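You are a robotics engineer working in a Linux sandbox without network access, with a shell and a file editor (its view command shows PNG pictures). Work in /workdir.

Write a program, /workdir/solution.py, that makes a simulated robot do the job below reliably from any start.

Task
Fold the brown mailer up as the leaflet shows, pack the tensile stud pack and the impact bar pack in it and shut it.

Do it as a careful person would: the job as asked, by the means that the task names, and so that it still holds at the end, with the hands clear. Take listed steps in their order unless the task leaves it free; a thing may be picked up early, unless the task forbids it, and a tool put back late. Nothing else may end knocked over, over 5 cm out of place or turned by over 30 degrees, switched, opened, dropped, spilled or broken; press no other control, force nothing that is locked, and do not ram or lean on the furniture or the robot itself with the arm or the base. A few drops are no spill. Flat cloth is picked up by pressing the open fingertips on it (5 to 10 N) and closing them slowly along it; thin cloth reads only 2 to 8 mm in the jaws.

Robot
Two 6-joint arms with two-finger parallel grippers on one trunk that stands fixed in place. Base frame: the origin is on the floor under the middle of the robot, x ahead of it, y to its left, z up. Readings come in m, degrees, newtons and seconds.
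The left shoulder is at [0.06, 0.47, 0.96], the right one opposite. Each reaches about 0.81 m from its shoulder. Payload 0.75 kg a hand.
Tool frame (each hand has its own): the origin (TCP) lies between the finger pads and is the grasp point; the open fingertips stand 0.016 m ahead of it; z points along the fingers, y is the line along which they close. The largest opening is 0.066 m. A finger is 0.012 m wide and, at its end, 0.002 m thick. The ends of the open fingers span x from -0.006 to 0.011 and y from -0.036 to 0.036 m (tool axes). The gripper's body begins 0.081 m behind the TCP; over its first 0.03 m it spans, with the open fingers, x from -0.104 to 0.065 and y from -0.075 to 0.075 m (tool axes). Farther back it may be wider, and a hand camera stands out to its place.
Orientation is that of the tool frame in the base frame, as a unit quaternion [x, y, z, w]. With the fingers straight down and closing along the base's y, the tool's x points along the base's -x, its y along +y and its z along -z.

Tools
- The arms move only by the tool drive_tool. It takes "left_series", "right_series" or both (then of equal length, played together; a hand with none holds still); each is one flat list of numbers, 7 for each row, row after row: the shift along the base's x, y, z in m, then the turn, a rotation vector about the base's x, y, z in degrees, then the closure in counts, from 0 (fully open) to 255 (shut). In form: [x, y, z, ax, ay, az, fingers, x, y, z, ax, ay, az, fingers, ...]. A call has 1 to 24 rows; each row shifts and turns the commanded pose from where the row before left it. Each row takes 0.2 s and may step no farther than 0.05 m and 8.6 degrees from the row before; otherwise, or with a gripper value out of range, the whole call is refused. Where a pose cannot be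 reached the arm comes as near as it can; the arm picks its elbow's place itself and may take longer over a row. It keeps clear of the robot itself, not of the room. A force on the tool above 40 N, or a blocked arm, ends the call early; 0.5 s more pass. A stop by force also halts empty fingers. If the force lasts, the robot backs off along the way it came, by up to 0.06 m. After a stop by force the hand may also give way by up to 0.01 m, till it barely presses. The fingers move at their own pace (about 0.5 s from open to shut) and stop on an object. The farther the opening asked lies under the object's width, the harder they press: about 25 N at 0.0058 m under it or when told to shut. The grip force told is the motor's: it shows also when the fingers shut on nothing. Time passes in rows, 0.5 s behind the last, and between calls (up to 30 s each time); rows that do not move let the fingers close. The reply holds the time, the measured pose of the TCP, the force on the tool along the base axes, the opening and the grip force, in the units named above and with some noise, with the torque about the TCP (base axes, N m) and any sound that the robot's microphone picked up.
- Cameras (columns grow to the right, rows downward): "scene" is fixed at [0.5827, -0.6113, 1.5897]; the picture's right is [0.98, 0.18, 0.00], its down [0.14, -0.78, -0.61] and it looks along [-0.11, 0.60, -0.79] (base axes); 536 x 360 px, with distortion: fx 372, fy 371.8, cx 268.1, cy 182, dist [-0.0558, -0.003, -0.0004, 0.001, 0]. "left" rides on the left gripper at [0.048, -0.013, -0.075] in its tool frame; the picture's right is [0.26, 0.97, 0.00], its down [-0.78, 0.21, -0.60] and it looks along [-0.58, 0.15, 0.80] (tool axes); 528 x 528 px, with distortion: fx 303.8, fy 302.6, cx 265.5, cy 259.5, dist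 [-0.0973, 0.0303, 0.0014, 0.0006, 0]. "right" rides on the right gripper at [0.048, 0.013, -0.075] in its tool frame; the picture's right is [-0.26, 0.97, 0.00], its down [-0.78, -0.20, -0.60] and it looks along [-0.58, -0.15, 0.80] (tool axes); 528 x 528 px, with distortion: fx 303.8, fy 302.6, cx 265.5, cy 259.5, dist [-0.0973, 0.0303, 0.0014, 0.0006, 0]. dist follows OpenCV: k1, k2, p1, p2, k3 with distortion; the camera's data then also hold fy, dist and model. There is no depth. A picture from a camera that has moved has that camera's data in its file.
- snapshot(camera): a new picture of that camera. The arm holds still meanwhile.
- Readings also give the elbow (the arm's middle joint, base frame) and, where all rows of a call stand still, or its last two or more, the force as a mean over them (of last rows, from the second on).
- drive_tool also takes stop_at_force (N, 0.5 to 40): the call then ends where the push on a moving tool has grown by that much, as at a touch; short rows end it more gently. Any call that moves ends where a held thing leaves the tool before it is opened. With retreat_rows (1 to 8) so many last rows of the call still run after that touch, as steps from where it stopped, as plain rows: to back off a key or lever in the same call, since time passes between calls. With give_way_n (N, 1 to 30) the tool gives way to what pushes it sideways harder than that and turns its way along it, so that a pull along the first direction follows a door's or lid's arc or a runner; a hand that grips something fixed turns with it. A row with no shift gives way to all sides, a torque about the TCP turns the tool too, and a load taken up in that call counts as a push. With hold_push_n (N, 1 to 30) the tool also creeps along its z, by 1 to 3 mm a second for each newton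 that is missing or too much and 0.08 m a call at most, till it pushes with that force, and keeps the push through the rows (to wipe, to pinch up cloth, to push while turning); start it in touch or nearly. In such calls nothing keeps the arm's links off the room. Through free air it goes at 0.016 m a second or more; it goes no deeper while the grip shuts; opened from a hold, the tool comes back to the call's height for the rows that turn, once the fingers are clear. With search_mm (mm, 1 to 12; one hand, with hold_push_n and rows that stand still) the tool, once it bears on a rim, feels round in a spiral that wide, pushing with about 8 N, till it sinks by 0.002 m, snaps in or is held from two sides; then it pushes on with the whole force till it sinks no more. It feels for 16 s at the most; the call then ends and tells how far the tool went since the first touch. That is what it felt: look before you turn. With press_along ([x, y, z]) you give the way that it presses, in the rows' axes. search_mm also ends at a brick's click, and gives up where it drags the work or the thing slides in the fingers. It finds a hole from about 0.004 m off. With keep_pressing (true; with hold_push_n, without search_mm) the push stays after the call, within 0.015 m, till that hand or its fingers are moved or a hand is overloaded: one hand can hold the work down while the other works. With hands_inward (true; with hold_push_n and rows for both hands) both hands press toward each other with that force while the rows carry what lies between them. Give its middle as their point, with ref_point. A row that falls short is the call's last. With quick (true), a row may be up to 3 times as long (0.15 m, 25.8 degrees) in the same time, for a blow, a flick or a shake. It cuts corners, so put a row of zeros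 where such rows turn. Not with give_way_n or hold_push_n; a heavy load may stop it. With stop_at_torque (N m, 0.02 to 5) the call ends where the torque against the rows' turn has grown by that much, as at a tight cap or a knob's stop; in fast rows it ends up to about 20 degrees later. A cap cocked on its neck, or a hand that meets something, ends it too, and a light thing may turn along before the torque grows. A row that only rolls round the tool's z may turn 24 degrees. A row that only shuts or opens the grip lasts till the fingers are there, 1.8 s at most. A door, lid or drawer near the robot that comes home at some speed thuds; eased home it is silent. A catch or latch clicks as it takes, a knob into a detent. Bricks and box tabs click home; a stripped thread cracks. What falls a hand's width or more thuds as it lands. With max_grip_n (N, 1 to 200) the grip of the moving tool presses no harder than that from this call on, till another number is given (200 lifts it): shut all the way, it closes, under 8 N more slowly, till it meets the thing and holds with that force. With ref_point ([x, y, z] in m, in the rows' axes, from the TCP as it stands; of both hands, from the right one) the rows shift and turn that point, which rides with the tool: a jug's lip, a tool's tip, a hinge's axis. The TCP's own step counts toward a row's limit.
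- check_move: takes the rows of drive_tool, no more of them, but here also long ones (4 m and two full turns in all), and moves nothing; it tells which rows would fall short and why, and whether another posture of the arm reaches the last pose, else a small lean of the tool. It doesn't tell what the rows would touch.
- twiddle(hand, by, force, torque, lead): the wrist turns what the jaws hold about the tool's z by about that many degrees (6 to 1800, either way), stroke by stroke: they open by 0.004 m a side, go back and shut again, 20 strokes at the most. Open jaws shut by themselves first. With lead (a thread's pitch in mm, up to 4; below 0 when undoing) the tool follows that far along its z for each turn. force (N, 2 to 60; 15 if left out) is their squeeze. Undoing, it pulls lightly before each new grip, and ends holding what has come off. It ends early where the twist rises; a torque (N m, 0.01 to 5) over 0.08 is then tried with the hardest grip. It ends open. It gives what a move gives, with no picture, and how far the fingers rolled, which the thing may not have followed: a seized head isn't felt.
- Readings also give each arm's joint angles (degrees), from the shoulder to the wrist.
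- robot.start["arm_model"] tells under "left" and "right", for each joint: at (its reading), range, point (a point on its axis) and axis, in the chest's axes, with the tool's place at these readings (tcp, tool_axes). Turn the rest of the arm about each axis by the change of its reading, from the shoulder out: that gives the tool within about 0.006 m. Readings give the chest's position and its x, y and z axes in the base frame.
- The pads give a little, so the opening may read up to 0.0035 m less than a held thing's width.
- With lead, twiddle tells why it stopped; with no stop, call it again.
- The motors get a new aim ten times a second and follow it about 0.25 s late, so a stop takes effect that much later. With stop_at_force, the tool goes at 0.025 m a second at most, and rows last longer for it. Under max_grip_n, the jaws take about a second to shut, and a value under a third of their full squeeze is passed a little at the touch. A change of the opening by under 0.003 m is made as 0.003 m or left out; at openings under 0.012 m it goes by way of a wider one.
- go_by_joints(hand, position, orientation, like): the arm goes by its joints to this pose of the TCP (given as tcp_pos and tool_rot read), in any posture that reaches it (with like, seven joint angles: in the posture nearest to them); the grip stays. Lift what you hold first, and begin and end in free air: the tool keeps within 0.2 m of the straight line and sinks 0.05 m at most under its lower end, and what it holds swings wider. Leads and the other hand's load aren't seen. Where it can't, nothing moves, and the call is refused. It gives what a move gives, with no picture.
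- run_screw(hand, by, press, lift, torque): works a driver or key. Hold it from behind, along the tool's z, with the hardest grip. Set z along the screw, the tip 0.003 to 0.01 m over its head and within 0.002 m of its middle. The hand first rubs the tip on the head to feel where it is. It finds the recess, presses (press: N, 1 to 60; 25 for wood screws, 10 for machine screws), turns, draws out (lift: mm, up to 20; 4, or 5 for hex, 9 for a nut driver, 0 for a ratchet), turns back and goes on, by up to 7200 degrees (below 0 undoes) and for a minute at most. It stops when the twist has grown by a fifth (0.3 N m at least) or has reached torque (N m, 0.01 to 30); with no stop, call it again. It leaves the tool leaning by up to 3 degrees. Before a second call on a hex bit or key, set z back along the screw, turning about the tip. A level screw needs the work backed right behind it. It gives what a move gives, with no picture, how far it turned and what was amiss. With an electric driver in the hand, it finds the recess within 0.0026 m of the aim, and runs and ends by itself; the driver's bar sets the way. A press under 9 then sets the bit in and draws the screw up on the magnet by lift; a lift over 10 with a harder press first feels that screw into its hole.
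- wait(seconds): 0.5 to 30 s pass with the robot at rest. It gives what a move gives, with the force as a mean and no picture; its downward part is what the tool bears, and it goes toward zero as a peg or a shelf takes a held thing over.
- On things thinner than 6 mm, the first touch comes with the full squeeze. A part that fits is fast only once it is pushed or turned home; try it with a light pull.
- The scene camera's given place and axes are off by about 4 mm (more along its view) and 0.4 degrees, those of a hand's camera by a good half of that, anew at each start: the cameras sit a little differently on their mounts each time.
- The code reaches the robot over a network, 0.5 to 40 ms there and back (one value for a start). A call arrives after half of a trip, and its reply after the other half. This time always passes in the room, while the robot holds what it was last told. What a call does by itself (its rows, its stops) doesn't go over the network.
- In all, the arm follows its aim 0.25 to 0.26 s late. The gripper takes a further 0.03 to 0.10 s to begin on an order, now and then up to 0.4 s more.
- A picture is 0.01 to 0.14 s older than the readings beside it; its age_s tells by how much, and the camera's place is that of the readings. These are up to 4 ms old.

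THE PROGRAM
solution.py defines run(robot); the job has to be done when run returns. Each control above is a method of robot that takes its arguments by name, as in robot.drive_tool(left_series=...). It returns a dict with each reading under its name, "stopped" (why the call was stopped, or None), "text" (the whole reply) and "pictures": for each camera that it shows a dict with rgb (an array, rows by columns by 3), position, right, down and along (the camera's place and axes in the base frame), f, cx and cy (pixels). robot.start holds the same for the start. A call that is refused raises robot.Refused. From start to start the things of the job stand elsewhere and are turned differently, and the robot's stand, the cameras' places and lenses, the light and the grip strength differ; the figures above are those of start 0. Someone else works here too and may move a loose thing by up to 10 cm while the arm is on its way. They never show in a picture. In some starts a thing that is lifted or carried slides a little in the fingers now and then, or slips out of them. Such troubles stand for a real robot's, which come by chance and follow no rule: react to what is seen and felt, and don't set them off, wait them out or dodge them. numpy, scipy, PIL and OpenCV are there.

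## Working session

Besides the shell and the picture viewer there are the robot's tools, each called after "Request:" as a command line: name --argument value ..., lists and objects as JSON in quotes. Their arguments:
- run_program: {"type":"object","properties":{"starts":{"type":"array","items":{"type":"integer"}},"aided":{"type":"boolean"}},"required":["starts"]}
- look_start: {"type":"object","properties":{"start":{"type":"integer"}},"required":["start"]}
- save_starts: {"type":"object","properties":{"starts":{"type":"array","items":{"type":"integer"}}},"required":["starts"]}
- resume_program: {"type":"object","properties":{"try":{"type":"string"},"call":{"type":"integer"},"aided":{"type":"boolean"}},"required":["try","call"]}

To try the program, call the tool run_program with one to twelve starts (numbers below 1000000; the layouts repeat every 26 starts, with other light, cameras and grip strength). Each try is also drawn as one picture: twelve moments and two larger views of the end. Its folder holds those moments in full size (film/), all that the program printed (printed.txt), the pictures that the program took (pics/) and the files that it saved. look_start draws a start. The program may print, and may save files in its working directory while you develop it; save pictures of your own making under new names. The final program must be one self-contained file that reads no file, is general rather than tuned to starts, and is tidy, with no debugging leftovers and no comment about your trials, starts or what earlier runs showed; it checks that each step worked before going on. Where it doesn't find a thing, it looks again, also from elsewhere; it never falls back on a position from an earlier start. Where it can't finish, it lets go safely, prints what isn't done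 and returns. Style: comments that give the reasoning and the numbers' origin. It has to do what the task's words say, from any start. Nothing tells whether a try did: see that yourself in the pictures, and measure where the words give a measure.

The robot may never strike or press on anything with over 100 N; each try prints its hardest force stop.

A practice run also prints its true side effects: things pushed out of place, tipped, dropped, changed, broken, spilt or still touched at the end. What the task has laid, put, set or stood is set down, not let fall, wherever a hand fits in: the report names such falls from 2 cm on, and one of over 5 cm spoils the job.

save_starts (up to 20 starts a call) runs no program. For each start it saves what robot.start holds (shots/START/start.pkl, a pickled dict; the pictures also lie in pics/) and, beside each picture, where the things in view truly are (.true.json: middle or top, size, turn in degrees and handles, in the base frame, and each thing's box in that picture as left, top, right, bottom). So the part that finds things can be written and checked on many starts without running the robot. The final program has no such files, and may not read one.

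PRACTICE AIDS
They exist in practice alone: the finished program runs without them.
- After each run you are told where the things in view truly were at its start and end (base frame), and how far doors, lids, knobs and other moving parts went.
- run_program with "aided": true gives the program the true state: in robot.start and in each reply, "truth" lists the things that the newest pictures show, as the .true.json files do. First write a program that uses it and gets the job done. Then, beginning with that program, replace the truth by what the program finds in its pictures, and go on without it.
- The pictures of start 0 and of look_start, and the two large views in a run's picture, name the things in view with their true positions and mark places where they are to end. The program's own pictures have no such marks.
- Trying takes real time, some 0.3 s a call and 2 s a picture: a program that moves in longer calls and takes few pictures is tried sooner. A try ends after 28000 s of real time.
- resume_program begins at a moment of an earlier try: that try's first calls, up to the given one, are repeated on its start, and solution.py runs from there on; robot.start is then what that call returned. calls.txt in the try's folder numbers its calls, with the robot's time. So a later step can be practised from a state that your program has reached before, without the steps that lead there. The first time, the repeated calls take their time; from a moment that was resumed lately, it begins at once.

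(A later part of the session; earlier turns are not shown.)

```bash
cd /workdir; cat dev/stage.py dev/packs.py dev/job.py
```

```text
def over(v,lo,hi): return np.maximum(np.maximum(lo-v,v-hi),0)
STAGE=dict(via=lambda x,y,a:(over(x,260,395)/10)**2+(over(y,10,200)/10)**2,
    loosen=lambda x,y,a:0*x,
    back=lambda x,y,a:(over(x,240,385)/10)**2+(over(y,10,235)/10)**2+(over(a,-66,-8)/3)**2,
    front=lambda x,y,a:(over(x,335,390)/8)**2+(over(y,10,210)/12)**2+(over(a,-66,-46)/3)**2+(over(x+y+3*a,0,344)/15)**2,
    sides=lambda x,y,a:(over(x,345,385)/10)**2+(over(y,25,120)/10)**2+(over(a,-94,-85)/2)**2,
    close=lambda x,y,a:(over(x,365,385)/12)**2+(over(y,35,62)/10)**2+(over(a,-88,-80)/3)**2)
def pose_row(T): return V(*T[:2,3],yaw_of(T))[None]
def footprint(ang):
    T=panel_poses(I4,ang); P=np.vstack([ap(T[n],panel_points(PANELS[n]['poly'],18.,999.)) for n in NAMES]); return P[P[:,2]<25]*[1,1,0]
def laid(X,P):
    c,s=np.cos(np.radians(X[:,2:])),np.sin(np.radians(X[:,2:])); return np.stack([X[:,:1]+c*P[:,0]-s*P[:,1],X[:,1:2]+s*P[:,0]+c*P[:,1],0*c*P[:,0]+750],-1)
def board_gap(b,X,P): Q=laid(X,P); return np.min([gap_box(Q,T,h+EZ*20,0).min(1) for T,h in lying(b)],0)
def plate_gap(X,wall):
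    P=np.vstack([card(I4,{wall:t},[wall[0]+'earL']) for t in range(30,150,6)]); P=P[P[:,2]>27]; return laid(X,P[cv2.convexHull(P[:,:2].astype(np.float32),returnPoints=False)[:,0]])[...,0].min(1)-180
def pose_cost(b,X,stage):
    """how badly the mailer lies at X (rows of x, y, yaw) for a stage"""
    on_mat=lambda *P:ap(inv(b.mat),laid(X,V(*P)))[...,:2]; c=STAGE[stage](*X.T)
    c=c+(over(on_mat((98,-61),(-98,-61))[...,1].min(1),-265,999)/15)**2+(over(on_mat((60,0),(-60,0))[...,1].min(1),-215,999)/10)**2+(over(abs(on_mat((0,0))[:,0]).max(1),0,160)/25)**2
    rim=lambda *P:(abs(abs(on_mat(*P)).max(2)-193)<11).sum(1)*1.5
    if stage=='loosen':
        P=[(x,-120) for x in(75,40,-40,-75)]; Q=laid(X,V(*P)); c=(np.minimum((over(on_mat(*P)[...,1],-999,-221)/3)**2,7)+(over(Q[...,0]-.3*np.maximum(Q[...,1],0),205,999)/5)**2).min(1)+np.minimum(pose_cost(b,X,'back'),8)
    elif stage=='back': c=c+(over(on_mat((-112,225))[:,0,1],-999,118)/5)**2+(over(plate_gap(X,'back'),-8,999)/10)**2+(over(np.linalg.norm(laid(X,V((-112,225)))[:,0,:2]-SH['left'][:2],axis=1),240,999)/10)**2
    else: c=c+(over(on_mat((-137,140),(137,140))[...,1].max(1),-999,215 if stage=='front' else 170)/10)**2
    if stage=='front': c=c+(over(plate_gap(X,'front'),8,999)/2)**2+(over(board_gap(b,X,V((80,-135))),25,999)/8)**2
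    if stage=='sides': c=c+rim((222,0),(-222,0))+(over(board_gap(b,X,V((235,0))),30,999)/10)**2
    return c
LOW,STEP,SIZE=V(235,5,-98),V(10,10,4),(18,24,23)
def choose_pose(b,stages,shunned):
    """where the mailer should lie for the first of these stages (and the later ones, if that costs little), and the way there"""
    X0=V(*b.B0[:2,3],yaw_of(b.B0)); P=footprint(b.ang); X=LOW+STEP*np.indices(SIZE).reshape(3,-1).T; gap0=board_gap(b,X0[None],P)[0]
    gap=np.concatenate([board_gap(b,x,P) for x in np.array_split(X,20)]); least=min(gap0-1.5,10)
    far=lambda A,B:np.linalg.norm((A-B)*[1,1,2.5],axis=-1); cost=lambda X:pose_cost(b,X,stages[0])+sum(np.minimum(pose_cost(b,X,s),3)*.6 for s in stages[1:])+sum(c*np.exp(-(far(X,pose_row(T))/30)**2) for T,c in shunned)
    c=cost(X)+(over(gap,20,999)/8)**2+100*(gap<5)+2+far(X,X0)/150; stay=cost(X0[None])[0]+(over(gap0,12,999)/8)**2*(b.ang['back']>60)
    def clear(A,B):
        Q=A+(B-A)*np.linspace(.1,1,10)[:,None,None]; return ndimage.map_coordinates(gap.reshape(SIZE),np.moveaxis((Q-LOW)/STEP,-1,0),order=1,mode='nearest').min(0)>=least
    M=X[clear(X0,X)&(pose_cost(b,X,'via')<2)]
    for i in np.argsort(c)[:300]:
        if c[i]>=stay: break
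        if clear(X0,X[i][None])[0]: return [place(*X[i])]
        via=M[clear(M,X[i])]
        if len(via): return [place(*via[(far(via,X0)+far(via,X[i])).argmin()]),place(*X[i])]
    return []
KINDS={'tensile stud pack':(V(110,42,17),V(98.5,30.7),(.65,-1,.35)),'impact bar pack':(V(62,48,17),V(55.8,35.3),(.35,.65,-1))}; PADS=V(4.5,0,11)
class Pack:
    packed=handy=False; moves=pushes=0
    def __init__(s,name,T): s.name=name; s.size=KINDS[name][0]; s.T=T; s.seen=False
    def near_end(s):
        """the pack as it is grasped off its middle, towards the robot"""
        c=copy.copy(s); d=min(s.size[0]/2-16,20); c.T=s.T@pose(p=-EX*d*np.sign(s.T[:3,0]@(s.T[:3,3]-SH['right']))); c.size=s.size+EX*2*d; return c
    def label(s,T=None): return Label(*KINDS[s.name][1:],.3,(s.T if T is None else T).copy(),8.5)
    @property
    def points(s): return np.stack(np.meshgrid(*[np.linspace(-d/2,d/2,int(d/9)+2) for d in s.size]),-1).reshape(-1,3)
    @property
    def cloud(s): return ap(s.T,s.points)
    @property
    def solid(s): return s.T,s.size/2
def yaw_of(T): return np.degrees(np.arctan2(T[1,0],T[0,0]))
def wrap(a,span=360): return (a+span/2)%span-span/2
LEANS=range(-50,51,5)
def grasp_turn(l,t,f): return rot(EX*t)@rot(EY*l)@frame(-EZ,EY*f)
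def standing(b): return [b.things['leaflet']]
def lying(b): return [b.things['board']]+[P.solid for P in b.packs if P.seen and not P.packed]
def finger_room(pack,other):
    """the least room beside the middle of the pack's long sides"""
    P=ap(pack.T,[(x,s*pack.size[1]/2,0) for x in(-12,0,12) for s in(1,-1)]); return min([99]+[gap_box(P,o.T,o.size/2+EZ*99,0).min() for o in other if not o.packed])
def carry_way(b,pack,goal,via,high,gape=66):
    """pick the pack, carry it level at the height high by way of via, and set it on goal; poses are in the base frame"""
    d=wrap(yaw_of(goal)-yaw_of(pack.T),180); C=[((l,t,f),d+k) for l in LEANS for t in(-8,-4,0,4,8) for f in(1,-1) for k in(-180,0,180) if abs(d+k)<200]; w=pack.size[1]
    A=rot(EZ*yaw_of(pack.T)); R0=np.array([A@grasp_turn(*g) for g,_ in C]); R1=np.array([A@grasp_turn(g[0],0,g[2]) for g,_ in C]); turn=np.array([t for _,t in C])
    l,t=np.array([g[:2] for g,_ in C]).T; cost=(l/25)**2+(t/4)**2+(turn/150)**2
    def at(p,R,w,**k): return At(p,R,w,PADS,B=I4,things=standing(b),**k)
    p=pack.T[:3,3]+np.outer(abs(t)/8,EZ*1.5)-EZ*.5; q=goal[:3,3]-EZ*.5; up=lambda p,z:p*[1,1,0]+EZ*z; R2=spin(EZ,turn)@R1
    S=[at(p,R0,66,back=75),at(p,R0,66,back=30),at(p,R0,gape,cost=cost),at(p+EZ*min(25,high-pack.T[2,3]),R0,w)]
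    S+=[at(up(p+(via-p)*u,high),spin(EZ,turn*max(u-.2,0)/.8)@R1,w) for u in(.2,.4,.6,.8,1)]
    return S+[at(up(q,high),R2,w),at(q+EZ*8,R2,w),at(q,R2,w+7),at(q+EZ*24,R2,w+7)]
def overhang(R,n,depth):
    """how far shut fingers, their lowest corner depth under an edge, reach along -n from their tip at the height of that edge"""
    C=R@(CORNERS-TIP).T; D=R@np.array([(u,v,-1) for u in(-.42,.27) for v in(-.39,.39)]).T; low=C[:,2].min(1); rise=(low+depth)[:,None]-C[:,2]
    return np.where(rise>0,-np.minimum(n@C,n@C+(n@D)*rise/np.maximum(D[:,2],.15)),-99).max(1),low
class Nudge:
    """a push on one side of a pack near a corner; it turns the pack about a point beyond its middle"""
    def __init__(s,pack,k,side,end,angle):
        s.pack=pack; s.angle=angle; p=pack.T[:3,3]; s.n=pack.T[:3,k]*side; u=pack.T[:3,1-k]*end; arm=pack.size[1-k]/2-11; radius=.5*np.hypot(*pack.size[:2])
        s.point=p+u*arm+s.n*pack.size[k]/2+EZ*pack.size[2]/2; s.centre=p-u*radius**2/arm; s.axis=np.cross(s.n,u)
    def X(s,share=1.): return about(s.centre,s.axis*s.angle*share)
    @property
    def result(s): return s.X()@s.pack.T
    def way(s,b): return push_way(b,s.point,s.n,s.X,10,2)
def push_way(b,point,normal,motion,deepest,down):
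    R=ANY[ANY[:,2,2]<-np.cos(np.radians(62))]
    def at(share,gap=0,up=0):
        X=motion(share); n=X[:3,:3]@normal; depth=np.interp(R[:,:,2]@n,(.4,.8),(deepest,5)); out,low=overhang(R,n,depth)
        return At(ap(X,point)+np.outer(out+gap,n)+np.outer(up-depth-low,EZ),R,B=I4,things=standing(b),cost=(1+R[:,2,2])*3,f=b.B0[:3,:3].T@(-down*EZ-1.5*n)*(gap==0))
    return [at(0,1,55),at(0,4,16),at(0,4),*[at(u) for u in(0,.25,.5,.75,1)],at(1,3,16),at(1,1,55)]
def grasp_costs(b,p,yaw,things,tilts=(0,)):
    """cost of each lean and flip of the grasp, for packs lying at these places"""
    G=np.array([grasp_turn(l,t,f) for l in LEANS for f in(1,-1) for t in tilts]); R=spin(EZ,np.asarray(yaw,float))[:,None]@G; T=np.tile(I4,(*R.shape[:2],1,1)); T[...,:3,:3]=R; T[...,:3,3]=p[:,None]-R@PADS+EZ*10
    T=T.reshape(-1,4,4); c=np.full(len(T),999.); i=np.where(Reach(b.R.ch)(T)[3]>15)[0]
    if len(i): c[i]=penalty(margins(b,'right',T[i],66,(),(),(),None,things)[0])
    return (c.reshape(len(p),-1,len(tilts))+(np.array(tilts)/4)**2).min(2)+np.repeat((np.array(LEANS)/35)**2,2)
def free_places(b,pack,p,yaw,solids):
    """which of these places have room for the pack, wholly on the board or wholly off it, and its height there"""
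    C=pack.points; C=C[C[:,2]>5]; C=C@np.swapaxes(spin(EZ,np.asarray(yaw,float)),1,2)+p[:,None]; tall=lambda T,h:gap_box(C,T,h+EZ*99,0).min(1)
    on=(abs(ap(inv(b.board),p)[:,:2])<V(75,100)-20).all(1); ok=on|(tall(b.board,V(75,100,0))>8); m=ap(inv(b.mat),p)
    return ok&(m[:,1]>-215)&(m[:,1]<100)&(m[:,0]<560)&np.all([tall(*s)>0 for s in solids],0),np.where(on,756.5,np.where((abs(m[:,:2])<200).all(1),748.5,746.5))
def box_solids(b): return [] if b.ang['back']<60 else [(b.B0,V(100,63,60)),(b.B0@pose(rot(EX*(b.ang['back']+b.ang['lid'])),[0,62,59])@pose(p=[0,86,0]),V(137,86,2))]
def lane(pack):
    """the room that the hand needs where it has to lean far to reach a pack"""
    d=(SH['right']-pack.T[:3,3])*[1,1,0]; far=np.interp(beyond_reach(pack.T),(-50,-20),(0,1)); return pose(frame(EZ,d),pack.T[:3,3]+unit(d)*70*far),V(45,80,0)*far
def as_built(b):
    """the scene as it will be when the packs go in"""
    if len(b.latched)==2: return b
    c=copy.copy(b); c.B0=place(378,51,-85); c.ang={**dict.fromkeys(HINGES,90.),'lid':-20.,'tuck':0.,'wingL':0.,'wingR':0.}; return c
def regrasp_place(b,pack,goal,other):
    """places that the pack can be carried to now, and from which it can later be carried on to its goal"""
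    later=as_built(b); p=np.array([(x,y,752.) for x in range(380,641,20) for y in range(-380,-59,20)]); p=p[np.linalg.norm((p-SH['right'])[:,:2],axis=1)<640]; yaw=np.tile(np.arange(0,180,20.),len(p)); p=np.repeat(p,9,0)
    keep=[(b.B0,V(125,85,0))] if later is b else [(b.B0,V(245,145,0)),(later.B0,V(255,95,0))]; keep.append((later.B0@pose(p=EY*130),V(150,110,0)))
    ok,z=free_places(b,pack,p,yaw,keep+[s for o in other for s in((o.T,o.size/2+V(8,22,0)),lane(o))]); p[:,2]=z; p,yaw=p[ok],yaw[ok]
    if not len(p): return []
    c=np.concatenate([grasp_costs(b,p[i],yaw[i],box_solids(later)) for i in np.array_split(np.arange(len(p)),len(p)//150+1)]); c0=grasp_costs(b,pack.T[None,:3,3],[yaw_of(pack.T)],box_solids(b),(-8,-4,0,4,8))[0]
    both=lambda u:np.minimum((c+u).min(1),(c+u[::-1]).min(1)); total=both(c0)+np.minimum(both(goal),40)+np.linalg.norm(p-pack.T[:3,3],axis=1)/60; out=[]
    while len(out)<6 and total.min()<130:
        i=total.argmin(); out.append(pose(rot(EZ*yaw[i]),p[i])); total[i]=999; total+=3*(abs(yaw-yaw[i])<1)
    return out
def goal_costs(b,pack,goal,other):
    R=np.array([rot(EZ*yaw_of(goal))@grasp_turn(l,0,f) for l in LEANS for f in(1,-1)]); T=At(goal[:3,3],R,pt=PADS).T
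    return penalty(margins(b,'right',T,pack.size[1]+7,np.vstack([card(b.B0,b.ang),*[o.cloud for o in other]]),(),(),None,())[0])
def beyond_reach(T):
    """by how much a pack lies too far out to be grasped; the hand reaches farthest where it can lean along the pack"""
    d=(T[:3,3]-SH['right'])*[1,1,0]; return np.linalg.norm(d)+120*(unit(d)@T[:3,1])**2-728
def best_nudge(b,pack,other):
    options=[]; best=None
    def trouble(T):
        moved=copy.copy(pack); moved.T=T; return max(beyond_reach(T),-60)+2*max(np.linalg.norm((T[:3,3]-SH['right'])[:2])-700,0)+sum(3*max(24-finger_room(p,[q]),0) for o in other if not o.packed for p,q in((moved,o),(o,moved)))
    for N in(Nudge(pack,k,side,end,a) for k in(0,1) for side in(1,-1) for end in(1,-1) for a in(12,22,32,45)):
        T=N.result; ok,z=free_places(b,pack,T[None,:3,3],[yaw_of(T)],[(b.B0,V(110,70,0))]); bump=max([0]+[-gap_box(ap(N.X(u),pack.cloud),*o.solid,0).min() for o in other for u in(.5,1)])
        if trouble(T)<trouble(pack.T)-8: options.append((trouble(T)+N.angle/4+2*bump+100*(not ok[0] or abs(z[0]-T[2,3])>5),N))
    for c,N in sorted(options,key=lambda o:o[0]):
        if best and c>best[0]: break
        W=plan(b,'right',N.way(b),turn=15,strict=False,avoid=(),extra=[o.cloud for o in other])
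        c+=b.last/3+25*(b.last>100)
        if not best or c<best[0]: best=(c,b.last,N,W,b.low)
    return best and best[1:]
def choose_move(b,pack,goal,other):
    """the next thing to do so that the pack gets to its goal in the box"""
    later=as_built(b); goal=later.B0@goal
    def carrying(b,P,G,via,high,rest):
        room=finger_room(P,rest); W=plan(b,'right',carry_way(b,P,G,via,high,66 if room>25 else P.size[1]+10),same=True,strict=False,avoid=(),extra=[o.cloud for o in rest]); return b.last+200*(room<10),b.low,W
    def packing(P): return carrying(later,P,goal,ap(later.B0,[190,-20,0]),b.B0[2,3]+85,other if later is b or pack is b.packs[0] else [])
    def aside(pack,rest,wish,then):
        P=pack.near_end() if beyond_reach(pack.T)>-5 else pack; options=[]
        for G in regrasp_place(b,P,wish-wish.min(),rest):
            c,low,W=carrying(b,P,G,G[:3,3],max(G[2,3],pack.T[2,3])+24,rest)
            if c>80: continue
            moved=copy.copy(pack); moved.T=G; options.append((then(moved),('aside',pack,W,G,c,low)))
            if options[-1][0]<45: break
        return min(options,key=lambda o:o[0],default=(999,None))
    c,low,W=packing(pack); direct=('in',pack,W,goal,c,low)
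    if c<(70 if later is b else 45) or (pack.moves>1 and c<100): return direct
    after,move=aside(pack,other,goal_costs(later,pack,goal,other),lambda P:packing(P)[0])
    if after<min(c-10,100): return move
    if c<100: return direct
    crowded=finger_room(pack,other)<10; push=best_nudge(b,pack,other) if crowded or beyond_reach(pack.T)>-60 else None
    if crowded: push=min(filter(None,(push,best_nudge(b,other[0],[pack]))),key=lambda p:p[0],default=None)
    if (not push or push[0]>100) and not other[0].packed and other[0].moves<2 and np.linalg.norm((pack.T-other[0].T)[:3,3])<160:
        clear=aside(other[0],[pack],np.zeros(2*len(LEANS)),lambda P:0)[1]
        if clear: return clear
    if push and push[0]<200: return 'nudge',push[1].pack,push[2],push[1].result,push[0],push[3]
    return move or direct
def rest_height(b,p):
    """the height of the middle of a pack that lies flat at p"""
    inside=lambda T,*half:(abs(ap(inv(T),p)[:2])<half).all()
    return b.B0[2,3]+(15.1 if inside(b.board,75,100) else 9.9 if inside(b.B0,92,60) else 7.1 if inside(b.mat,200,200) else 5.1)
def pack_view(b,P,earlier):
    a=b.R; p=P.T[:3,3]; T,q,c=view_poses(b,'right',p,(200,250,300),90); D=(T@a.HE)[:,:3,3]-p; far=np.linalg.norm(D,axis=1); c=c+far/40+(np.linalg.norm(D[:,:2],axis=1)/D[:,2])**2*3+abs(q-a.qd).max(1)/50
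    for cam in earlier: c=c+over(np.linalg.norm(D/far[:,None]-unit(cam.T[:3,3]-p),axis=1),.4,9)*25
    travel(b,'right',T[c.argmin()],66); b.take(b.r.wait(seconds=.5)); return b.snap('right')
STOW=pose(DOWN,[280,-520,1020])
def whereabouts(b,P):
    """where to look for a pack that isn't where it was last seen"""
    travel(b,'right',STOW); L=P.label(); L.T[2,3]=b.B0[2,3]+12; X=grid((230,760,5),(-420,300,5),(0,180,8)); m=ap(inv(b.mat),X*[1,1,0]); search(L,b.snap('scene'),X[(m[:,0]<560)&(m[:,1]<150)],3,24); yield L.T
    for u in(0,.5,1): yield interp(b.board,b.B0,u)
def see_pack(b,P):
    cams=[]; found=False; elsewhere=whereabouts(b,P)
    for k in range(7):
        if k>1 and not found: P.T=next(elsewhere,b.board).copy(); P.seen=False; cams=[]
        P.T[2,3]=rest_height(b,P.T[:3,3]); cam=pack_view(b,P,cams); cams.append(cam); see_board(b,cam); L=P.label()
        if not P.seen or search(L,cam,near(L.T,36,3,36,4),2.5,32)<.5: search(L,cam,near(P.T,130,4,88,5),2.5,24)
        L.T[2,3]=rest_height(b,L.T[:3,3]); score=search(L,cam,near(L.T,12,1.5,6,2),2.5,32); share=refine(L,[cam],(5,5,.5,.3,.3,4),(5,3,2,2)); found=score>.3 and share>.42
        if b.truth:
            t=b.truth[P.name]; T=pose(rot(EZ*t['yaw']),np.array(t['centre'])*1000); dump((cam,P.name,T),f'pack_{b.n}.pkl'); log('  see',P.name[:3],k,'%.2f %.2f'%(score,share),T[:3,3].round(),t['yaw'],t['tilt'],'err',(L.T-T)[:3,3].round(1),round(wrap(yaw_of(L.T)-t['yaw'],180),1),'in box',ap(inv(b.B()),T[:3,3]).round(),round(wrap(t['yaw']-yaw_of(b.B()),180)))
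        else: log('  see',P.name[:3],k,'%.2f %.2f'%(score,share),L.T[:3,3].round(),round(yaw_of(L.T)))
        if found:
            moved=np.linalg.norm((L.T-P.T)[:2,3]); P.T=pose(rot(EZ*yaw_of(L.T)),L.T[:3,3]); P.seen=True
            if moved<70 and share>.7-.1*k: return
    raise Stop()
def nudge(b,W):
    R=Hand(b,'right'); R.arrive(W[:2]); R.say('above'); R.follow(W[2:4],v=20); R.say('on'); R.follow(W[4:-2],v=30); R.say('nudged'); R.follow(W[-2:],v=60)
def folding_room(board): return gap_box(laid(V((345,185,-62),(360,70,-86)),footprint(dict(back=85,front=85))),board,V(75,100,99),0).min()
def make_room(b):
    """slides the board aside, by well under the 5 cm that it may end out of place"""
    far=37-np.linalg.norm((b.board-b.board0)[:2,3]); n,half=max(((b.board[:3,k]*s,(75,100)[k]) for k in(0,1) for s in(1,-1)),key=lambda o:folding_room(pose(p=-o[0]*far)@b.board))
    X=lambda u:pose(p=-n*far*u); travel(b,'left',PARK['left'])
    nudge(b,plan(b,'right',push_way(b,b.board[:3,3]+n*half-EZ*4,n,X,5.5,0),'board',turn=15,extra=[P.cloud for P in b.packs])); surroundings(b,b.mat,X(1)@b.board)
    for P in b.packs: P.T=X(1)@P.T; see_pack(b,P)
    look(b,slack=40); log('room',round(folding_room(b.board)),(b.board-b.board0)[:2,3].round())
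def in_hand(b,P):
    """looks whether the pack is where it should be before or between the fingers, and corrects its pose"""
    cam=b.snap('right'); L=P.label(); share=refine(L,[cam],(4,4,1.5,3,3,3),(25,16,10,6,3,2)); D=L.T-P.T; log('  held %.2f'%share,L.count,round(b.R.w),D[:3,3].round(1),rv(L.T[:3,:3]@P.T[:3,:3].T).round(1),*[('true',(np.array(b.truth[P.name]['centre'])*1000-L.T[:3,3]).round(1),b.truth[P.name]['tilt'])]*bool(b.truth)); dump((cam,P.name,P.T),f'held_{b.n}.pkl')
    if share>.45: P.T=L.T
    return share>.45
def carry(b,P,W):
    R=Hand(b,'right'); R.arrive(W[:2]); T0=P.T; seen=in_hand(b,P); d=(P.T-T0)[:3,3]*[1,1,0]; P.T=pose(p=d)@T0; need(seen and np.linalg.norm(d)<10); X=pose(p=d); held=lambda:abs(R.a.w-P.size[1])<5
    if W[2].w<66: b.grip('right',cnt(W[2].w),2)
    R.go(X@W[2].T,v=80); b.settle('right'); need(np.linalg.norm((R.a.T-R.a.goal)[:3,3])<7); pinch(b,'right',10); R.say('grip'); need(held()); y=b.R.T[:3,1]*[1,1,0]; P.T=pose(p=y*(y@(b.R.T-P.T)[:3,3]))@P.T; rel=inv(b.R.T)@P.T
    def check(): P.T=b.R.T@rel; need(held()); in_hand(b,P); return inv(b.R.T)@P.T
    b.carrying=True
    try:
        R.go(X@W[3].T,v=60); rel=check(); R.go(*[w.T for w in W[4:10]],v=120); b.settle('right'); R.say('over'); rel=check(); R.go(W[10].T,v=100); R.go(W[11].T,v=20,hold=1,free=False); R.say('down')
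    except (Stop,RuntimeError):
        b.grip('right',255,2); k=3+np.argmin([np.linalg.norm((w.T-R.a.T)[:3,3]) for w in W[3:10]])
        if held(): R.go(*[w.T for w in W[k:3:-1]],X@W[3].T,X@W[2].T,v=60,free=False)
        raise
    finally: b.carrying=False; T=b.R.T@rel; P.T=pose(rot(EZ*yaw_of(T)),T[:3,3])
    release(b,'right',P.size[1]+7); R.go(W[12].T,v=40)
def push_back(b,P):
    """two fingers side by side slide the pack squarely against the back wall"""
    R=Hand(b,'right'); T=inv(b.B0)@P.T; x=np.clip(T[0,3],-25,25); a=np.radians(wrap(yaw_of(T),180)); y=T[1,3]-21/np.cos(a)-24*abs(np.tan(a))
    U=np.array([rot(EX*l)@rot(EY*t)@frame(-EZ,EX*f) for l in range(-20,31,5) for t in(-4,0,4) for f in(1,-1)])
    W=R.plan([At((x,*p),U,44,n=EY,cost=(U[:,0,2]*20)**2,things=standing(b)) for p in((y-3,90),(y-6,36),(y-6,9),(16,9),(5,40),(0,90))],'push',turn=20)
    R.arrive(W[:3]); R.follow(W[3:4],v=25,hold=1); R.say('pushed'); R.follow(W[4:],free=True); P.T=b.B0@pose(p=[x,38,10])
def in_box(b,P): p=ap(inv(b.B0),P.cloud); return (abs(p[:,:2])<(96,67)).all() and p[:,2].max()<42
def fetch(b,P,G,o):
    """packs the pack if the mailer is ready for it; before that, only brings it to where it can be taken then"""
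    R=Hand(b,'right'); travel(b,'left',PARK['left']); kind=None
    for k in range(7):
        see_pack(b,P)
        if len(b.latched)==2 and in_box(b,P):
            if P is b.packs[0] and ap(inv(b.B0),P.cloud)[:,1].min()<12.5 and P.pushes<3: P.pushes+=1; push_back(b,P); continue
            P.packed=True; return
        if not o.packed and (kind is None or kind in('nudge','drag') or Q is o): see_pack(b,o)
        kind,Q,W,T,c,low=choose_move(b,P,G,[o]); log('move',kind,Q.name,round(c),low,T[:3,3].round(),round(yaw_of(T))); need(c<200)
        if kind=='in' and len(b.latched)<2: P.handy=True; return
        if kind=='nudge': nudge(b,W); Q.T=T; continue
        carry(b,Q,W); Q.moves+=1; R.go(R.T(R.aim+EZ*70))
def wings(b):
    L,R=Hand(b,'left'),Hand(b,'right'); L.names=R.names=('wingL','wingR','lid','back','tuck')
    def let_go(s,sx): release(b,s.h); p=s.aim-s.R[:,2]*30; s.go(s.T(p),s.T(p+(sx*35,0,10)),s.T(p+(sx*45,0,70)),v=60)
    WL=L.plan(wing_way(b,'L',b.ang['lid']),'wing',avoid=(),same=True); WR=R.plan(wing_way(b,'R',-2),'wing',avoid=(),same=True)
    L.arrive(WL[:2]); glance(b,'right'); L.follow(WL[2:3],80,free=True); b.settle('left'); pinch(b,'left'); L.say('pinched'); L.follow(WL[3:6],v=40); b.ang['lid']=-2; L.say('up',True)
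    R.arrive(WR[:3]); pinch(b,'right'); R.say('pinched')
    b.go(left=[w.T for w in WL[6:16]],right=[w.T for w in WR[6:16]],v=40,w=25,free=False); b.ang.update(lid=46,wingL=90,wingR=90); L.dwell(10); let_go(L,-1); L.say('L free',True)
    W=L.plan(lid_way(b,-10,75,(47,54,61,68)),'lid'); L.arrive(W[:2]); L.follow(W[2:3],v=25,hold=2); let_go(R,1); R.say('R free',True)
    L.follow(W[3:],v=40,hold=2); L.dwell(25); L.say('held',True); b.ang['lid']=52; L.follow(W[-2:0:-1],loaded=False,v=50); L.leave(); look(b,lid=(-10,75),tuck=(-14,14),wingL=(0,96,4),wingR=(0,96,4))
def tuck(b):
    L,R=Hand(b,'left'),Hand(b,'right'); L.names=R.names=('wingL','wingR','lid','back','tuck'); ang=dict(b.ang); T=[]
    if ang['tuck']<35 or ang['lid']>=56: T=R.plan(tuck_way(b,'R'),'tuck',avoid=(),same=True); b.ang.update(T[-1].ang)
    C=R.plan(corner_way(b,1),'corner',avoid=(),same=True); b.ang=ang
    S=L.plan(backstop_way(b),'stop',avoid=volume(b,'right',T+C),same=True); L.arrive(S[:2]); glance(b,'right'); L.follow(S[2:],v=20,hold=1); L.say('stop'); b.holder=('left',0)
    if T:
        R.arrive(T[:3]); pinch(b,'right'); R.say('pinched'); R.follow(T[4:10],w=30); R.say('bent',True)
        R.dwell(10); R.follow(T[10:12]); release(b,'right'); b.ang.update(T[-1].ang); R.follow(T[13:],v=60,free=True); L.follow(S[1:2],free=True); R.look(lid=(30,70),tuck=(0,80)); L.follow(S[2:],v=20,hold=1); L.say('stop'); b.mark('creased')
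    C=R.plan(corner_way(b,1),'corner',same=True); R.arrive(C[:2]); B=b.B0; seat=L.p[1]; x=O
    for i,w in enumerate(C[2:]):
        b.B0=B; give=max(L.p[1]-seat,0); b.B0=B@pose(p=EY*give); x=R.trace([w],v=30,tag=f'corner{i} {give:.1f} ',x=x)
    R.dwell(15); R.say('dwelt',True); b.ang.update(lid=73,tuck=100); R.leave(); L.leave(); look(b,lid=(40,94),tuck=(20,116,3))
def lower_lid(b):
    L=Hand(b,'left'); L.names=('lid',); W=L.plan(lid_way(b,-10,75,np.linspace(b.ang['lid'],72,4)),'lid'); L.arrive(W[:2]); glance(b,'right'); L.follow(W[2:],v=40,hold=2); L.dwell(25); L.say('held',True)
    b.ang['lid']=50; L.follow(W[-2:0:-1],loaded=False,v=50); L.leave(); look(b,lid=(20,75),tuck=(-14,14))
def press_home(b):
    L=Hand(b,'left'); L.names=('wingL','wingR','lid','back','tuck','front')
    W=L.plan(lid_way(b,0,95,(b.ang['lid'],82,91),4),'lid'); L.arrive(W[:2]); L.follow(W[2:],v=25,hold=2)
    L.to(L.p,f=-EZ*8,hold=3); L.dwell(25); b.ang.update(lid=91,tuck=89); b.pressed=True; L.leave(); look(b,lid=(60,96,1))
STAGES=['loosen','back','front','sides','close']
def rehearse(b,stage,X):
    """the planners' worst cost for a stage with the mailer at X"""
    c=copy.copy(b); c.B0=X; c.A={h:copy.copy(a) for h,a in b.A.items()}
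    for h,a in c.A.items(): a.qd=Reach(a.ch)(PARK[h][None])[0][0]-a.off
    def cost(h,S,**k): plan(c,h,S,avoid=(),strict=False,**k); return c.last
    if stage=='loosen': return front_pry(c)[0]
    if stage=='back': return max(cost('left',heave_way(6,0)),cost('left',back_way(c,dict(back=38,lid=0))))
    if stage=='front': return front_sweep(c,c.ang['front'])[0]*.8
    if stage=='sides': return max([0]+[cost('right' if n[-1]=='R' else 'left',ear_way(c,n)) for n in('bearR','fearR','bearL','fearL') if c.ang[n]<75])
    return 0
def position(b,stage):
    shunned=[]; moves=0
    while moves<5:
        W=choose_pose(b,STAGES[STAGES.index(stage):],shunned); X=W[-1] if W else b.B0
        if len(shunned)<7 and not any(np.allclose(X,T) for T,_ in shunned):
            c=rehearse(b,stage,X)
            if c>70: log('shun',stage,pose_row(X).round(),round(c)); shunned.append((X,min(c-50,200)/6)); continue
        if not W: break
        log('position',stage,[(*map(round,T[:2,3]),round(yaw_of(T))) for T in W]); (move_box if b.ang['back']>60 else shift)(b,W[0]); moves+=1
def withdraw(b):
    b.holder=None
    def free(s,way):
        s.a.qd=s.a.q.copy(); s.a.f=O; attempt(b.drive,{s.h:[s.a.send()]})
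        if s.a.pinching: release(b,s.h,min(66,s.a.w+12))
        s.leave(way)
    stuck=[Hand(b,h) for h in HANDS]
    for way in(None,None,(0,0,60)): stuck=[s for s in stuck if not attempt(free,s,way)]
    D=b.busy and b.busy[0][:5]=='outer' and Side(b.busy[0][-1])
    if D and b.ang[b.busy[0]]>80: how=dict(either=(D.rolled,D.sprung))
    else: how={n:(b.ang[n]-40,b.ang[n]+40,3) for n in b.busy}
    need(any(attempt(look,b,slack=18,**how) for _ in range(3)))
def step(b,name,stage,busy,done,op,tries=4,needed=True):
    tried=False; b.ease=1.; b.shy=0
    for k in range(tries):
        if done(): break
        tried=True; b.mark(name); log('=====',name,k)
        try: b.busy=(); stage and position(b,stage); b.busy=busy; op()
        except (Stop,RuntimeError): log('FAILED',*where()); withdraw(b)
    tried and log('DONE' if done() else 'GAVE UP',name,{k:round(v) for k,v in (b.true or b.ang).items() if k in busy or k in('front','back','lid')}); need(done() or not needed)
def job(b,last=''):
    A=lambda n:b.ang[n]; eared=lambda:max(A(e+k) for e in('fear','bear') for k in'LR')>40; T,I=b.packs
    steps=[('loosen','loosen',('front',),lambda:A('front')>7,lambda:loosen_front(b)),('back','back',('back','lid'),lambda:A('back')>70 or eared(),lambda:raise_back(b)),('front','front',('front',),lambda:A('front')>72 or eared(),lambda:raise_front(b))]
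    steps+=[('ears'+k,'sides',('fear'+k,'bear'+k),lambda k=k:min(A('fear'+k),A('bear'+k))>=75,lambda k=k:fold_ears(b,k)) for k in'RL']+[('side'+k,'sides',Side(k).names,lambda k=k:k in b.latched,lambda k=k:latch_side(b,k)) for k in'RL']
    get={T:lambda:fetch(b,T,pose(p=[0,-5,10]),I),I:lambda:fetch(b,I,pose(rot(EZ*90),[30,-19,10]),T)}
    steps=[('ready '+P.name[:3],None,(),lambda P=P:P.handy or A('back')>30,get[P],2,False) for P in sorted(b.packs,key=lambda P:np.linalg.norm(P.T[:3,3]-SH['right']))]+steps
    steps.insert(0,('room',None,(),lambda:A('back')>30 or folding_room(b.board)>0 or np.linalg.norm((b.board-b.board0)[:2,3])>22,lambda:make_room(b),2,False))
    steps+=[(P.name[:3],'close',(),lambda P=P:P.packed,get[P]) for P in b.packs]
    steps+=[('wings','close',('lid','wingL','wingR'),lambda:A('lid')>25 and min(A('wingL'),A('wingR'))>70,lambda:(look(b),wings(b))),('lid','close',('lid',),lambda:A('lid')>42,lambda:lower_lid(b),2,False),('tuck','close',('lid','tuck'),lambda:A('tuck')>80,lambda:tuck(b)),('press','close',('lid',),lambda:b.pressed and A('lid')+A('back')>177,lambda:press_home(b))]
    for s in steps:
        step(b,*s)
        if s[0]==last: break
    b.mark('end')
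def begin(robot):
    b=Bot(robot); survey(b); b.packs=[Pack(n,b.board.copy()) for n in KINDS]
    for P in b.packs: see_pack(b,P)
    b.board0=b.board; look(b); return b
```

```bash
cd /workdir; cat src/e_looking.py; cat dev/dry.py dev/off.py b.sh
```

```text
# ----------------------------------------------------------------------------------------------------------------------
# Looking at the mailer
# ----------------------------------------------------------------------------------------------------------------------

VIEW_TURNS = downward_turns(66, 11, 30)
STILL = .5  # seconds for the arm to come to rest, since a picture is older than its readings


def view_poses(cell, hand, target, distances, clearance):
    """Tool poses that show the target in the upper part of the picture, beyond the fingers; with joints and cost."""
    mount = cell.arms[hand].camera_mount
    T = np.concatenate([Waypoint(target, VIEW_TURNS, tip=apply(mount, unit((0, -.3, 1)) * d)).T for d in distances])
    T = T[T[:, 2, 3] > cell.box[2, 3] + clearance]
    found, q, kept = margins(cell, hand, T, OPEN, card_points(cell.box, cell.angles), rank=np.zeros(len(T)))
    found['body'] = np.minimum(found['body'], found['finger']) - 20  # the card may not be quite where it is thought
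    return T[kept], q, penalty(found)


def doubt_after(cell, camera, focus):
    """How uncertain a view would leave the mailer's pose and the creases in focus."""
    seen = sights(Mailer(cell.box, cell.angles), camera)
    if seen is None:
        return 99.
    J = seen.jacobian[:, [0, 1, 5] + [6 + CREASES.index(name) for name in focus]]
    information = (J.T * np.where(seen.silhouette, 1, .2) / 9) @ J + np.eye(J.shape[1]) / 25
    good_enough, weight = np.r_[.3, .3, .05, [.5] * len(focus)], np.r_[1, 1, 1, [3] * len(focus)]
    return np.log1p(np.diag(np.linalg.inv(information)) / good_enough) @ weight


def go_to_lookout(cell, hand, focus):
    """Of a dozen handy views from the hand's own side, takes the one that tells most."""
    arm = cell.arms[hand]
    T, q, cost = view_poses(cell, hand, apply(cell.box, (0, 25, 35)), (300, 370), 110)
    cost = cost + norm((T - PARK[hand])[:, :3, 3], axis=1) / 40 + (abs(q - arm.q_goal) * (1, 1, 1, 1, 1, .7)).max(1) / 50
    eyes, rank, options = (T @ arm.camera_mount)[:, :3, 3], cost.copy(), []
    for _ in range(12):
        i = rank.argmin()
        options.append((cost[i] + doubt_after(cell, cell.hand_camera(hand, T[i]), focus), i))
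        rank[norm(eyes - eyes[i], axis=1) < 50] += 3
        rank[i] = np.inf
    Hand(cell, hand).travel(T[min(options)[1]], OPEN)


def track(mailer, cameras, ranges, doubts, either=()):
    """Fits the mailer: first the panels whose creases are about known, then the others one by one, then all."""
    mailer.unknown = [name for state in either or [ranges] for name in state]
    fit(mailer, cameras, sliding(10, 10 / 3), (9, 6, 4, 3), doubts)
    mailer.unknown = []

    def borne_out(state):
        mailer.angles.update(state)
        return support(mailer, cameras, next(iter(state)), 2.5)

    if either:
        state = max(either, key=borne_out)
        mailer.angles.update(state)
        if state is not either[0]:  # a side wall that has sprung open: its narrow top is too small to be scanned
            outer, _, inner = state
            ranges = {**ranges, **{name: (state[name] - 24, state[name] + 24) for name in (outer, inner)}}
    for name in CREASES:
        if name in ranges:
            scan_crease(mailer, cameras, name, *ranges[name])
    return fit(mailer, cameras, sliding(3, 1), (4, 3, 2, 2), {**doubts, **dict.fromkeys(ranges, 5.)})


def look(cell, ranges=None, hands=HANDS, move=True, slack=0, focus=(), doubts=None, either=()):
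    """Brings the mailer's pose and creases up to date from new pictures.

    ranges   the creases that may have changed, each with (lowest, highest[, step]) of its angle
    slack    how far the mailer may have slid, if by more than a few mm
    either   the states that a double wall may be in, the hoped-for one first
    """
    ranges = ranges or {}
    if move:
        for hand in hands:
            go_to_lookout(cell, hand, [*ranges, *focus])
    cell.wait(STILL)
    cameras = [cell.snapshot(name) for name in (*hands, 'scene')]
    locked = [name for side in SIDES if side.hand in cell.latched for name in side.ears + side.walls]
    doubts = {**{name: 2. for name in CREASES if name not in locked}, **(doubts or {})}
    mailer = Mailer(cell.box, cell.angles)
    if slack:
        search(mailer, cameras[-1], places_near(cell.box, slack, 6, slack * .6, 3), 6)
    options = [(track(mailer, cameras, ranges, doubts, either), mailer)]
    if options[0][0] < .68:  # a good fit meets over 0.8 of the silhouette
        # Someone may have moved the mailer, or a wall that isn't locked yet may have fallen back.
        moved = Mailer(cell.box, cell.angles)
        search(moved, cameras[-1], places_near(cell.box, 130, 8, 48, 4), 7)
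        wide = {name: (min(angle, 0) - 24, 100, 3) for name, angle in cell.angles.items()
                if angle > 4 or name in ranges or name == 'lid'}
        wide.update({name: span for name, span in ranges.items() if span[1] > 100})
        for fallen in [Mailer(T, cell.angles) for T in (cell.box, moved.pose) if not cell.latched]:
            options.append((track(fallen, cameras, wide, doubts) - .05, fallen))
        options.append((track(moved, cameras, ranges, doubts, either), moved))
    mailer = max(options, key=lambda option: option[0])[1]
    cell.box, cell.angles = mailer.pose, mailer.angles


def glance(cell, hand):
    """Makes sure, just before a touch, that the mailer still lies where it was seen."""
    mailer = Mailer(cell.box, cell.angles)
    cameras = [cell.snapshot(hand), cell.snapshot('scene')]
    share = fit(mailer, cameras, sliding(4, 1.5), (5, 3, 2), dict.fromkeys(CREASES, 1.))
    moved = difference(cell.box, mailer.pose)
    need(mailer.edges_seen < 40 or (share > .3 and norm(moved[:2]) < 5 and abs(moved[5]) < 2.5), 'the mailer has moved')


# ----------------------------------------------------------------------------------------------------------------------
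# The first survey. The hands truly are some mm and degrees from their readings, which is too much for 2.8 mm card.
# ----------------------------------------------------------------------------------------------------------------------

BOARD_RISE = 6.6  # from the blank's mid-plane up to the board's top


def board_model(T):
    return Plate(T, BOARD_SIZE, (.6, .4, -1), .16)


def find_blank(cell, camera):
    """Seeks the flat blank wherever both hands could work on it."""
    blank = Mailer(cell.lying_at(330, 100, -45))
    if search(blank, camera, grid((190, 480, 11), (-60, 330, 11), (-130, 50, 4)), 9) < .4:
        return None
    return blank.pose if fit(blank, [camera], sliding(20), (5, 3, 2, 2)) > .4 else None


def find_surroundings(cell, camera):
    """The green mat lies under the blank and gives the bench's edges; the board with the packs lies to its right."""
    z = cell.box[2, 3]
    mat = Plate(shift(EZ * (z - SKIN)), MAT_SIZE, (-.5, 1, -.5), .12)
    search(mat, camera, places_near(upright(cell.box[:3, 3], -45), 200, 10, 0, 1), 9, 80)  # the bench runs diagonally
    search(mat, camera, places_near(mat.pose, 20, 5, 15, 3), 7, 80)
    fit(mat, [camera], sliding(20), (4, 3, 2))
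    board = board_model(shift(EZ * (z + BOARD_RISE)))
    places = grid((270, 490, 8), (-190, 90, 8), (0, 180, 6))
    places[:, :2] = apply(mat.pose, places * LEVEL)[:, :2]
    search(board, camera, places, 8, 60)
    fit(board, [camera], sliding(20), (4, 3, 2))
    cell.mat, cell.board = mat.pose, board.pose


def check_board(cell, camera):
    """The board is loose, so its place is checked whenever a camera has enough of it in view."""
    board = board_model(cell.board)
    share = fit(board, [camera], sliding(8), (12, 8, 5, 3, 2))
    if board.edges_seen < 40:
        return
    if share < .5 and search(board, camera, places_near(cell.board, 120, 6, 36, 4), 6, 60) > .45:
        share = fit(board, [camera], sliding(8), (8, 5, 3, 2))
    if share > .6 and np.diag(board.covariance)[:2].max() < 1:
        cell.board = board.pose


def calibration_poses(cell, hand):
    """Nine views of the blank that differ as much as they can in the joints' angles, in a handy order."""
    arm = cell.arms[hand]
    T, q, cost = view_poses(cell, hand, apply(cell.box, (-30 if hand == 'left' else 30, 30, 0)), (200, 260, 320), 65)
    rays = (T @ arm.camera_mount - cell.box)[:, :3, 3]
    # Postures like those of the work, steep enough views, and none from over the trunk's plate.
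    cost = (cost + (outside(abs(q[:, 3]), high=100) + outside(q[:, 2], 0, 138) + outside(q[:, 1], -12, 99)) / 3
            + outside(rays[:, 2] / norm(rays, axis=1), .45) * 50 + outside(T[:, 0, 3], PLATE_EDGE + 10) / 5)
    T, q = T[cost < cost.min() + 3], q[cost < cost.min() + 3]
    scaled = q / (25, 20, 25, 40, 30, 80)
    novelty, chosen = norm(scaled - scaled.mean(0), axis=1), []
    while len(chosen) < 9 and novelty.max() > 0:
        i = novelty.argmax()
        seen, apart = sights(Mailer(cell.box), cell.hand_camera(hand, T[i])), norm(scaled - scaled[i], axis=1)
        if seen and len(seen.pixels) > 130:
            chosen.append(i)
            novelty = np.minimum(novelty, apart)
        else:
            novelty[apart < .4] = 0
    here = arm.q_goal
    while chosen:
        i = chosen.pop(abs(q[chosen] - here).max(1).argmin())
        here = q[i]
        yield T[i]


def sight_blank(camera, box):
    """The blank as it appears to a camera whose aim is known only to about ten degrees; None if it isn't found."""
    turns = grid((-10.5, 11, 1.5), (-10.5, 11, 1.5), (-12, 13, 3))
    R = rot(turns @ camera.pose[:3, :3].T)
    T = poses(R @ box[:3, :3], camera.eye + R @ (box[:3, 3] - camera.eye))
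    scores = silhouette_scores(Mailer(box), camera, T, 8, 140)
    for _ in range(4):
        best = scores.argmax()
        blank = Mailer(T[best])
        if fit(blank, [camera], (20, 20, 20, 4, 4, 4), (18, 12, 9, 6, 4, 3, 2, 2)) > .7 and blank.edges_met > 60:
            return blank
        scores[(abs(turns - turns[best]) < (3.1, 3.1, 6.1)).all(1)] = -1
    return None


def gather_views(cell):
    views = []
    for name in HANDS:
        hand = Hand(cell, name)
        for T in calibration_poses(cell, name):
            if attempt(hand.travel, T, OPEN, 60):
                cell.wait(STILL)
                camera = cell.snapshot(name)
                views.append((camera, sight_blank(camera, cell.box)))
        hand.travel(PARK[name], OPEN, 60)
    return [(camera, blank) for camera, blank in views if blank]


# How far an arm may be off, by the robot's description: six joint offsets, the camera's shift and turn on its mount,
# and the shift and tilt of the arm's stand. Then the same for the blank's x, y, z and yaw.
ARM_DOUBT = vec(1, 1, 1, 3, 3, 3, 2.5, 2.5, 2.5, .25, .25, .25, 4, 4, 3, .35, .35)
BLANK_DOUBT = vec(30, 30, 10, 3)


def calibrate(arms, views, box):
    """Each arm's (joint offsets, camera mount, stand) and the blank's pose that agree best; and each view's misfit."""
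    floor = np.diag([.4, .4, .4, .1, .1, .1]) ** 2  # play in the joints, which no picture removes
    weights = [np.linalg.inv(np.linalg.cholesky(blank.covariance[:6, :6] + floor)) for _, blank in views]
    doubt = np.r_[ARM_DOUBT, ARM_DOUBT, BLANK_DOUBT]

    def unpack(x):
        fitted = {hand: (v[:6], pose(rot(v[9:12]), v[6:9]) @ arms[hand].camera_mount,
                         shift(v[12:15]) @ about(SHOULDER[hand], (*v[15:], 0)))
                  for hand, v in zip(HANDS, np.split(x[:-4], 2))}
        return fitted, pose(rot(EZ * x[-1]) @ box[:3, :3], box[:3, 3] + x[-4:-1])

    def misfits(x):
        fitted, true_box = unpack(x)
        rows = []
        for (camera, blank), weight in zip(views, weights):
            offset, mount, stand = fitted[camera.hand]
            true_camera = stand @ arms[camera.hand].nominal.pose(camera.q + offset) @ mount
            rows.append(weight @ difference(blank.pose, camera.pose @ inverse(true_camera) @ true_box))
        return np.array(rows)

    x = least_squares(lambda x: np.r_[misfits(x).ravel(), x / doubt], 0 * doubt, loss='soft_l1', f_scale=2.).x
    return *unpack(x), norm(misfits(x), axis=1)


def survey(cell):
    """Finds the blank, the mat and the board, and calibrates both arms and the scene camera against the blank."""
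    for hand in HANDS:
        cell.anchor(hand)
    for k in range(4):
        # Each further try takes the arms farther out of the scene camera's view.
        cell.move({hand: [Goal(shift((-15 * k, 0, 20 * k)) @ PARK[hand])] for hand in HANDS}, free=True)
        camera = cell.snapshot('scene')
        box = find_blank(cell, camera)
        if box is None:
            continue
        cell.box = box
        find_surroundings(cell, camera)
        views = gather_views(cell)
        camera, blank = cell.snapshot('scene'), Mailer(box)
        unmoved = fit(blank, [camera], sliding(3, 1), (3, 2)) > .4 and distance(blank.pose, box) < 3
        if unmoved and all(sum(view.hand == hand for view, _ in views) > 5 for hand in HANDS):
            break
    else:
        raise Setback('the flat mailer was not found')
    fitted, box, misfit = calibrate(cell.arms, views, box)
    if misfit.max() > 6:  # standard deviations
        fitted, box, _ = calibrate(cell.arms, [view for view, error in zip(views, misfit) if error < 6], box)
    for hand, arm in cell.arms.items():
        arm.offset, arm.camera_mount, stand = fitted[hand]
        arm.chain = arm.nominal.moved(stand)
    cell.box = box
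    fit(blank, [camera], (10, 10, 10, .4, .4, 1), (3, 2, 2))
    cell.scene_correction = box @ inverse(blank.pose)
    camera.pose = cell.scene_correction @ camera.pose
    find_surroundings(cell, camera)


# plans a whole job for ideal arms: python dry.py LAYOUT...
exec(open('/workdir/dev/off.py').read())
LOG=[]
def log(*a): LOG.append(' '.join(map(str,a)))
def drive(s,aims,**k):
    for h in aims: a=s.A[h]; a.q=a.qd.copy()
    return {}
Bot.drive=drive; Bot.take=Bot.snap=Bot.say=Bot.sync=Bot.mark=Hand.dwell=Arm.learn=lambda *a,**k:None; Fake.wait=lambda *a,**k:None
def look(b,hands=HANDS,**k):
    for h in hands: a=b.A[h]; a.q=a.qd=Reach(a.ch)(PARK[h][None])[0][0]; a.g=0; a.f=O
def glance(*a): pass
def clicked(b): return True
def see_pack(b,P): P.seen=True; P.T[2,3]=rest_height(b,P.T[:3,3]); look(b,['right'])
def in_hand(b,P): b.R.w=P.size[1]; return True
def pinch(*a): pass
for n in map(int,sys.argv[1:]):
    LOG.clear(); t=time.time(); b=bot(n%26); B,packs,T=world(b,n%26); look(b); rng=np.random.default_rng(n); X=pose(p=[*rng.normal(0,4,2),0]); b.B0=X@B; surroundings(b,X@b.mat,X@b.board); b.board0=b.board
    b.packs=[Pack(k,X@pose(rot(EZ*T[k]['yaw']),p)) for k,p in zip(KINDS,packs)]
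    for P in b.packs: P.seen=True
    try: job(b,os.environ.get('LAST','')); end='ok'
    except Exception: end='STOPPED '+' '.join(w.split()[-1] for w in where()[-3:])
    open(f'/tmp/dry/{n}.txt','w').write('\n'.join(LOG)); out=[]
    for l in LOG:
        w=l.split()
        if w[0]=='plan' and int(w[3])>60 or w[0]=='front' and int(w[2])>70: out.append(':'.join(w[1:4]))
        if w[0]=='move' and w[1] in('in','aside','nudge','drag'): out.append(f'{w[1]}-{w[2][0]}{w[5]}')
        if w[0]=='room': out.append('room'+w[1])
        if w[0]=='FAILED': out.append('FAIL('+l.split("in ")[-2].split("'")[0]+')')
    print(n,end,round(time.time()-t),*out,flush=True)
# offline helper: b = Bot on a saved start without a robot
import sys,pickle,json,os,time,numpy as np
os.makedirs('/tmp/dry',exist_ok=True); os.chdir('/tmp/dry')
for f in('geo','bot','plan2','ops','see','look','packs','stage','job'): exec(open(f'/workdir/dev/{f}.py').read())
def log(*a): print(*a)
class Fake: pass
def bot(n=4):
    r=Fake(); r.start=pickle.load(open(f'/workdir/shots/{n}/start.pkl','rb')); b=Bot(r); b.ang={n:0. for n in HINGES}
    for h,a in b.A.items(): a.qd=Reach(a.ch)(PARK[h][None])[0][0]
    return b
def show(W):
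    for w in W:
        z=-w.R[:,2]; print('   ',w.p.round(),'lean',round(np.degrees(np.arccos(z[2]))),'az',round(np.degrees(np.arctan2(z[1],z[0]))),'camx',w.R[:,0].round(1),'q',w.q.round(),w.low)
def truth(n):
    T={t['name']:t for t in json.load(open(f'/workdir/shots/{n}/pics/000_scene.true.json'))['things']}; m=T['brown mailer']
    return place(m['centre'][0]*1000,m['centre'][1]*1000,m['yaw']),[np.array(T[k]['centre'])*1000 for k in('tensile stud pack','impact bar pack')],T
def cost(b,h,S,**k): plan(b,h,S,'',avoid=(),strict=False,**k); return round(b.last)
def world(b,n):
    B,packs,T=truth(n); b.B0=B; surroundings(b,pickle.load(open('/workdir/dev/mats.pkl','rb'))[n%26],(lambda x,y,a:pose(rot(EZ*a),[x,y,752]))(*pickle.load(open('/workdir/dev/boards.pkl','rb'))[n%26])); b.board0=b.board; return B,packs,T
# sh b.sh eN   or   sh b.sh r LAST (resume, run up to step LAST)
cd /workdir/dev
if [ "$1" = r ]; then (cat geo.py bot.py plan2.py ops.py see.py look.py packs.py stage.py job.py res.py; echo "def main(robot): job(resume(robot),'$2')") > /workdir/solution.py
else cat geo.py bot.py plan2.py ops.py see.py look.py packs.py stage.py job.py res.py $1.py > /workdir/solution.py; fi
```

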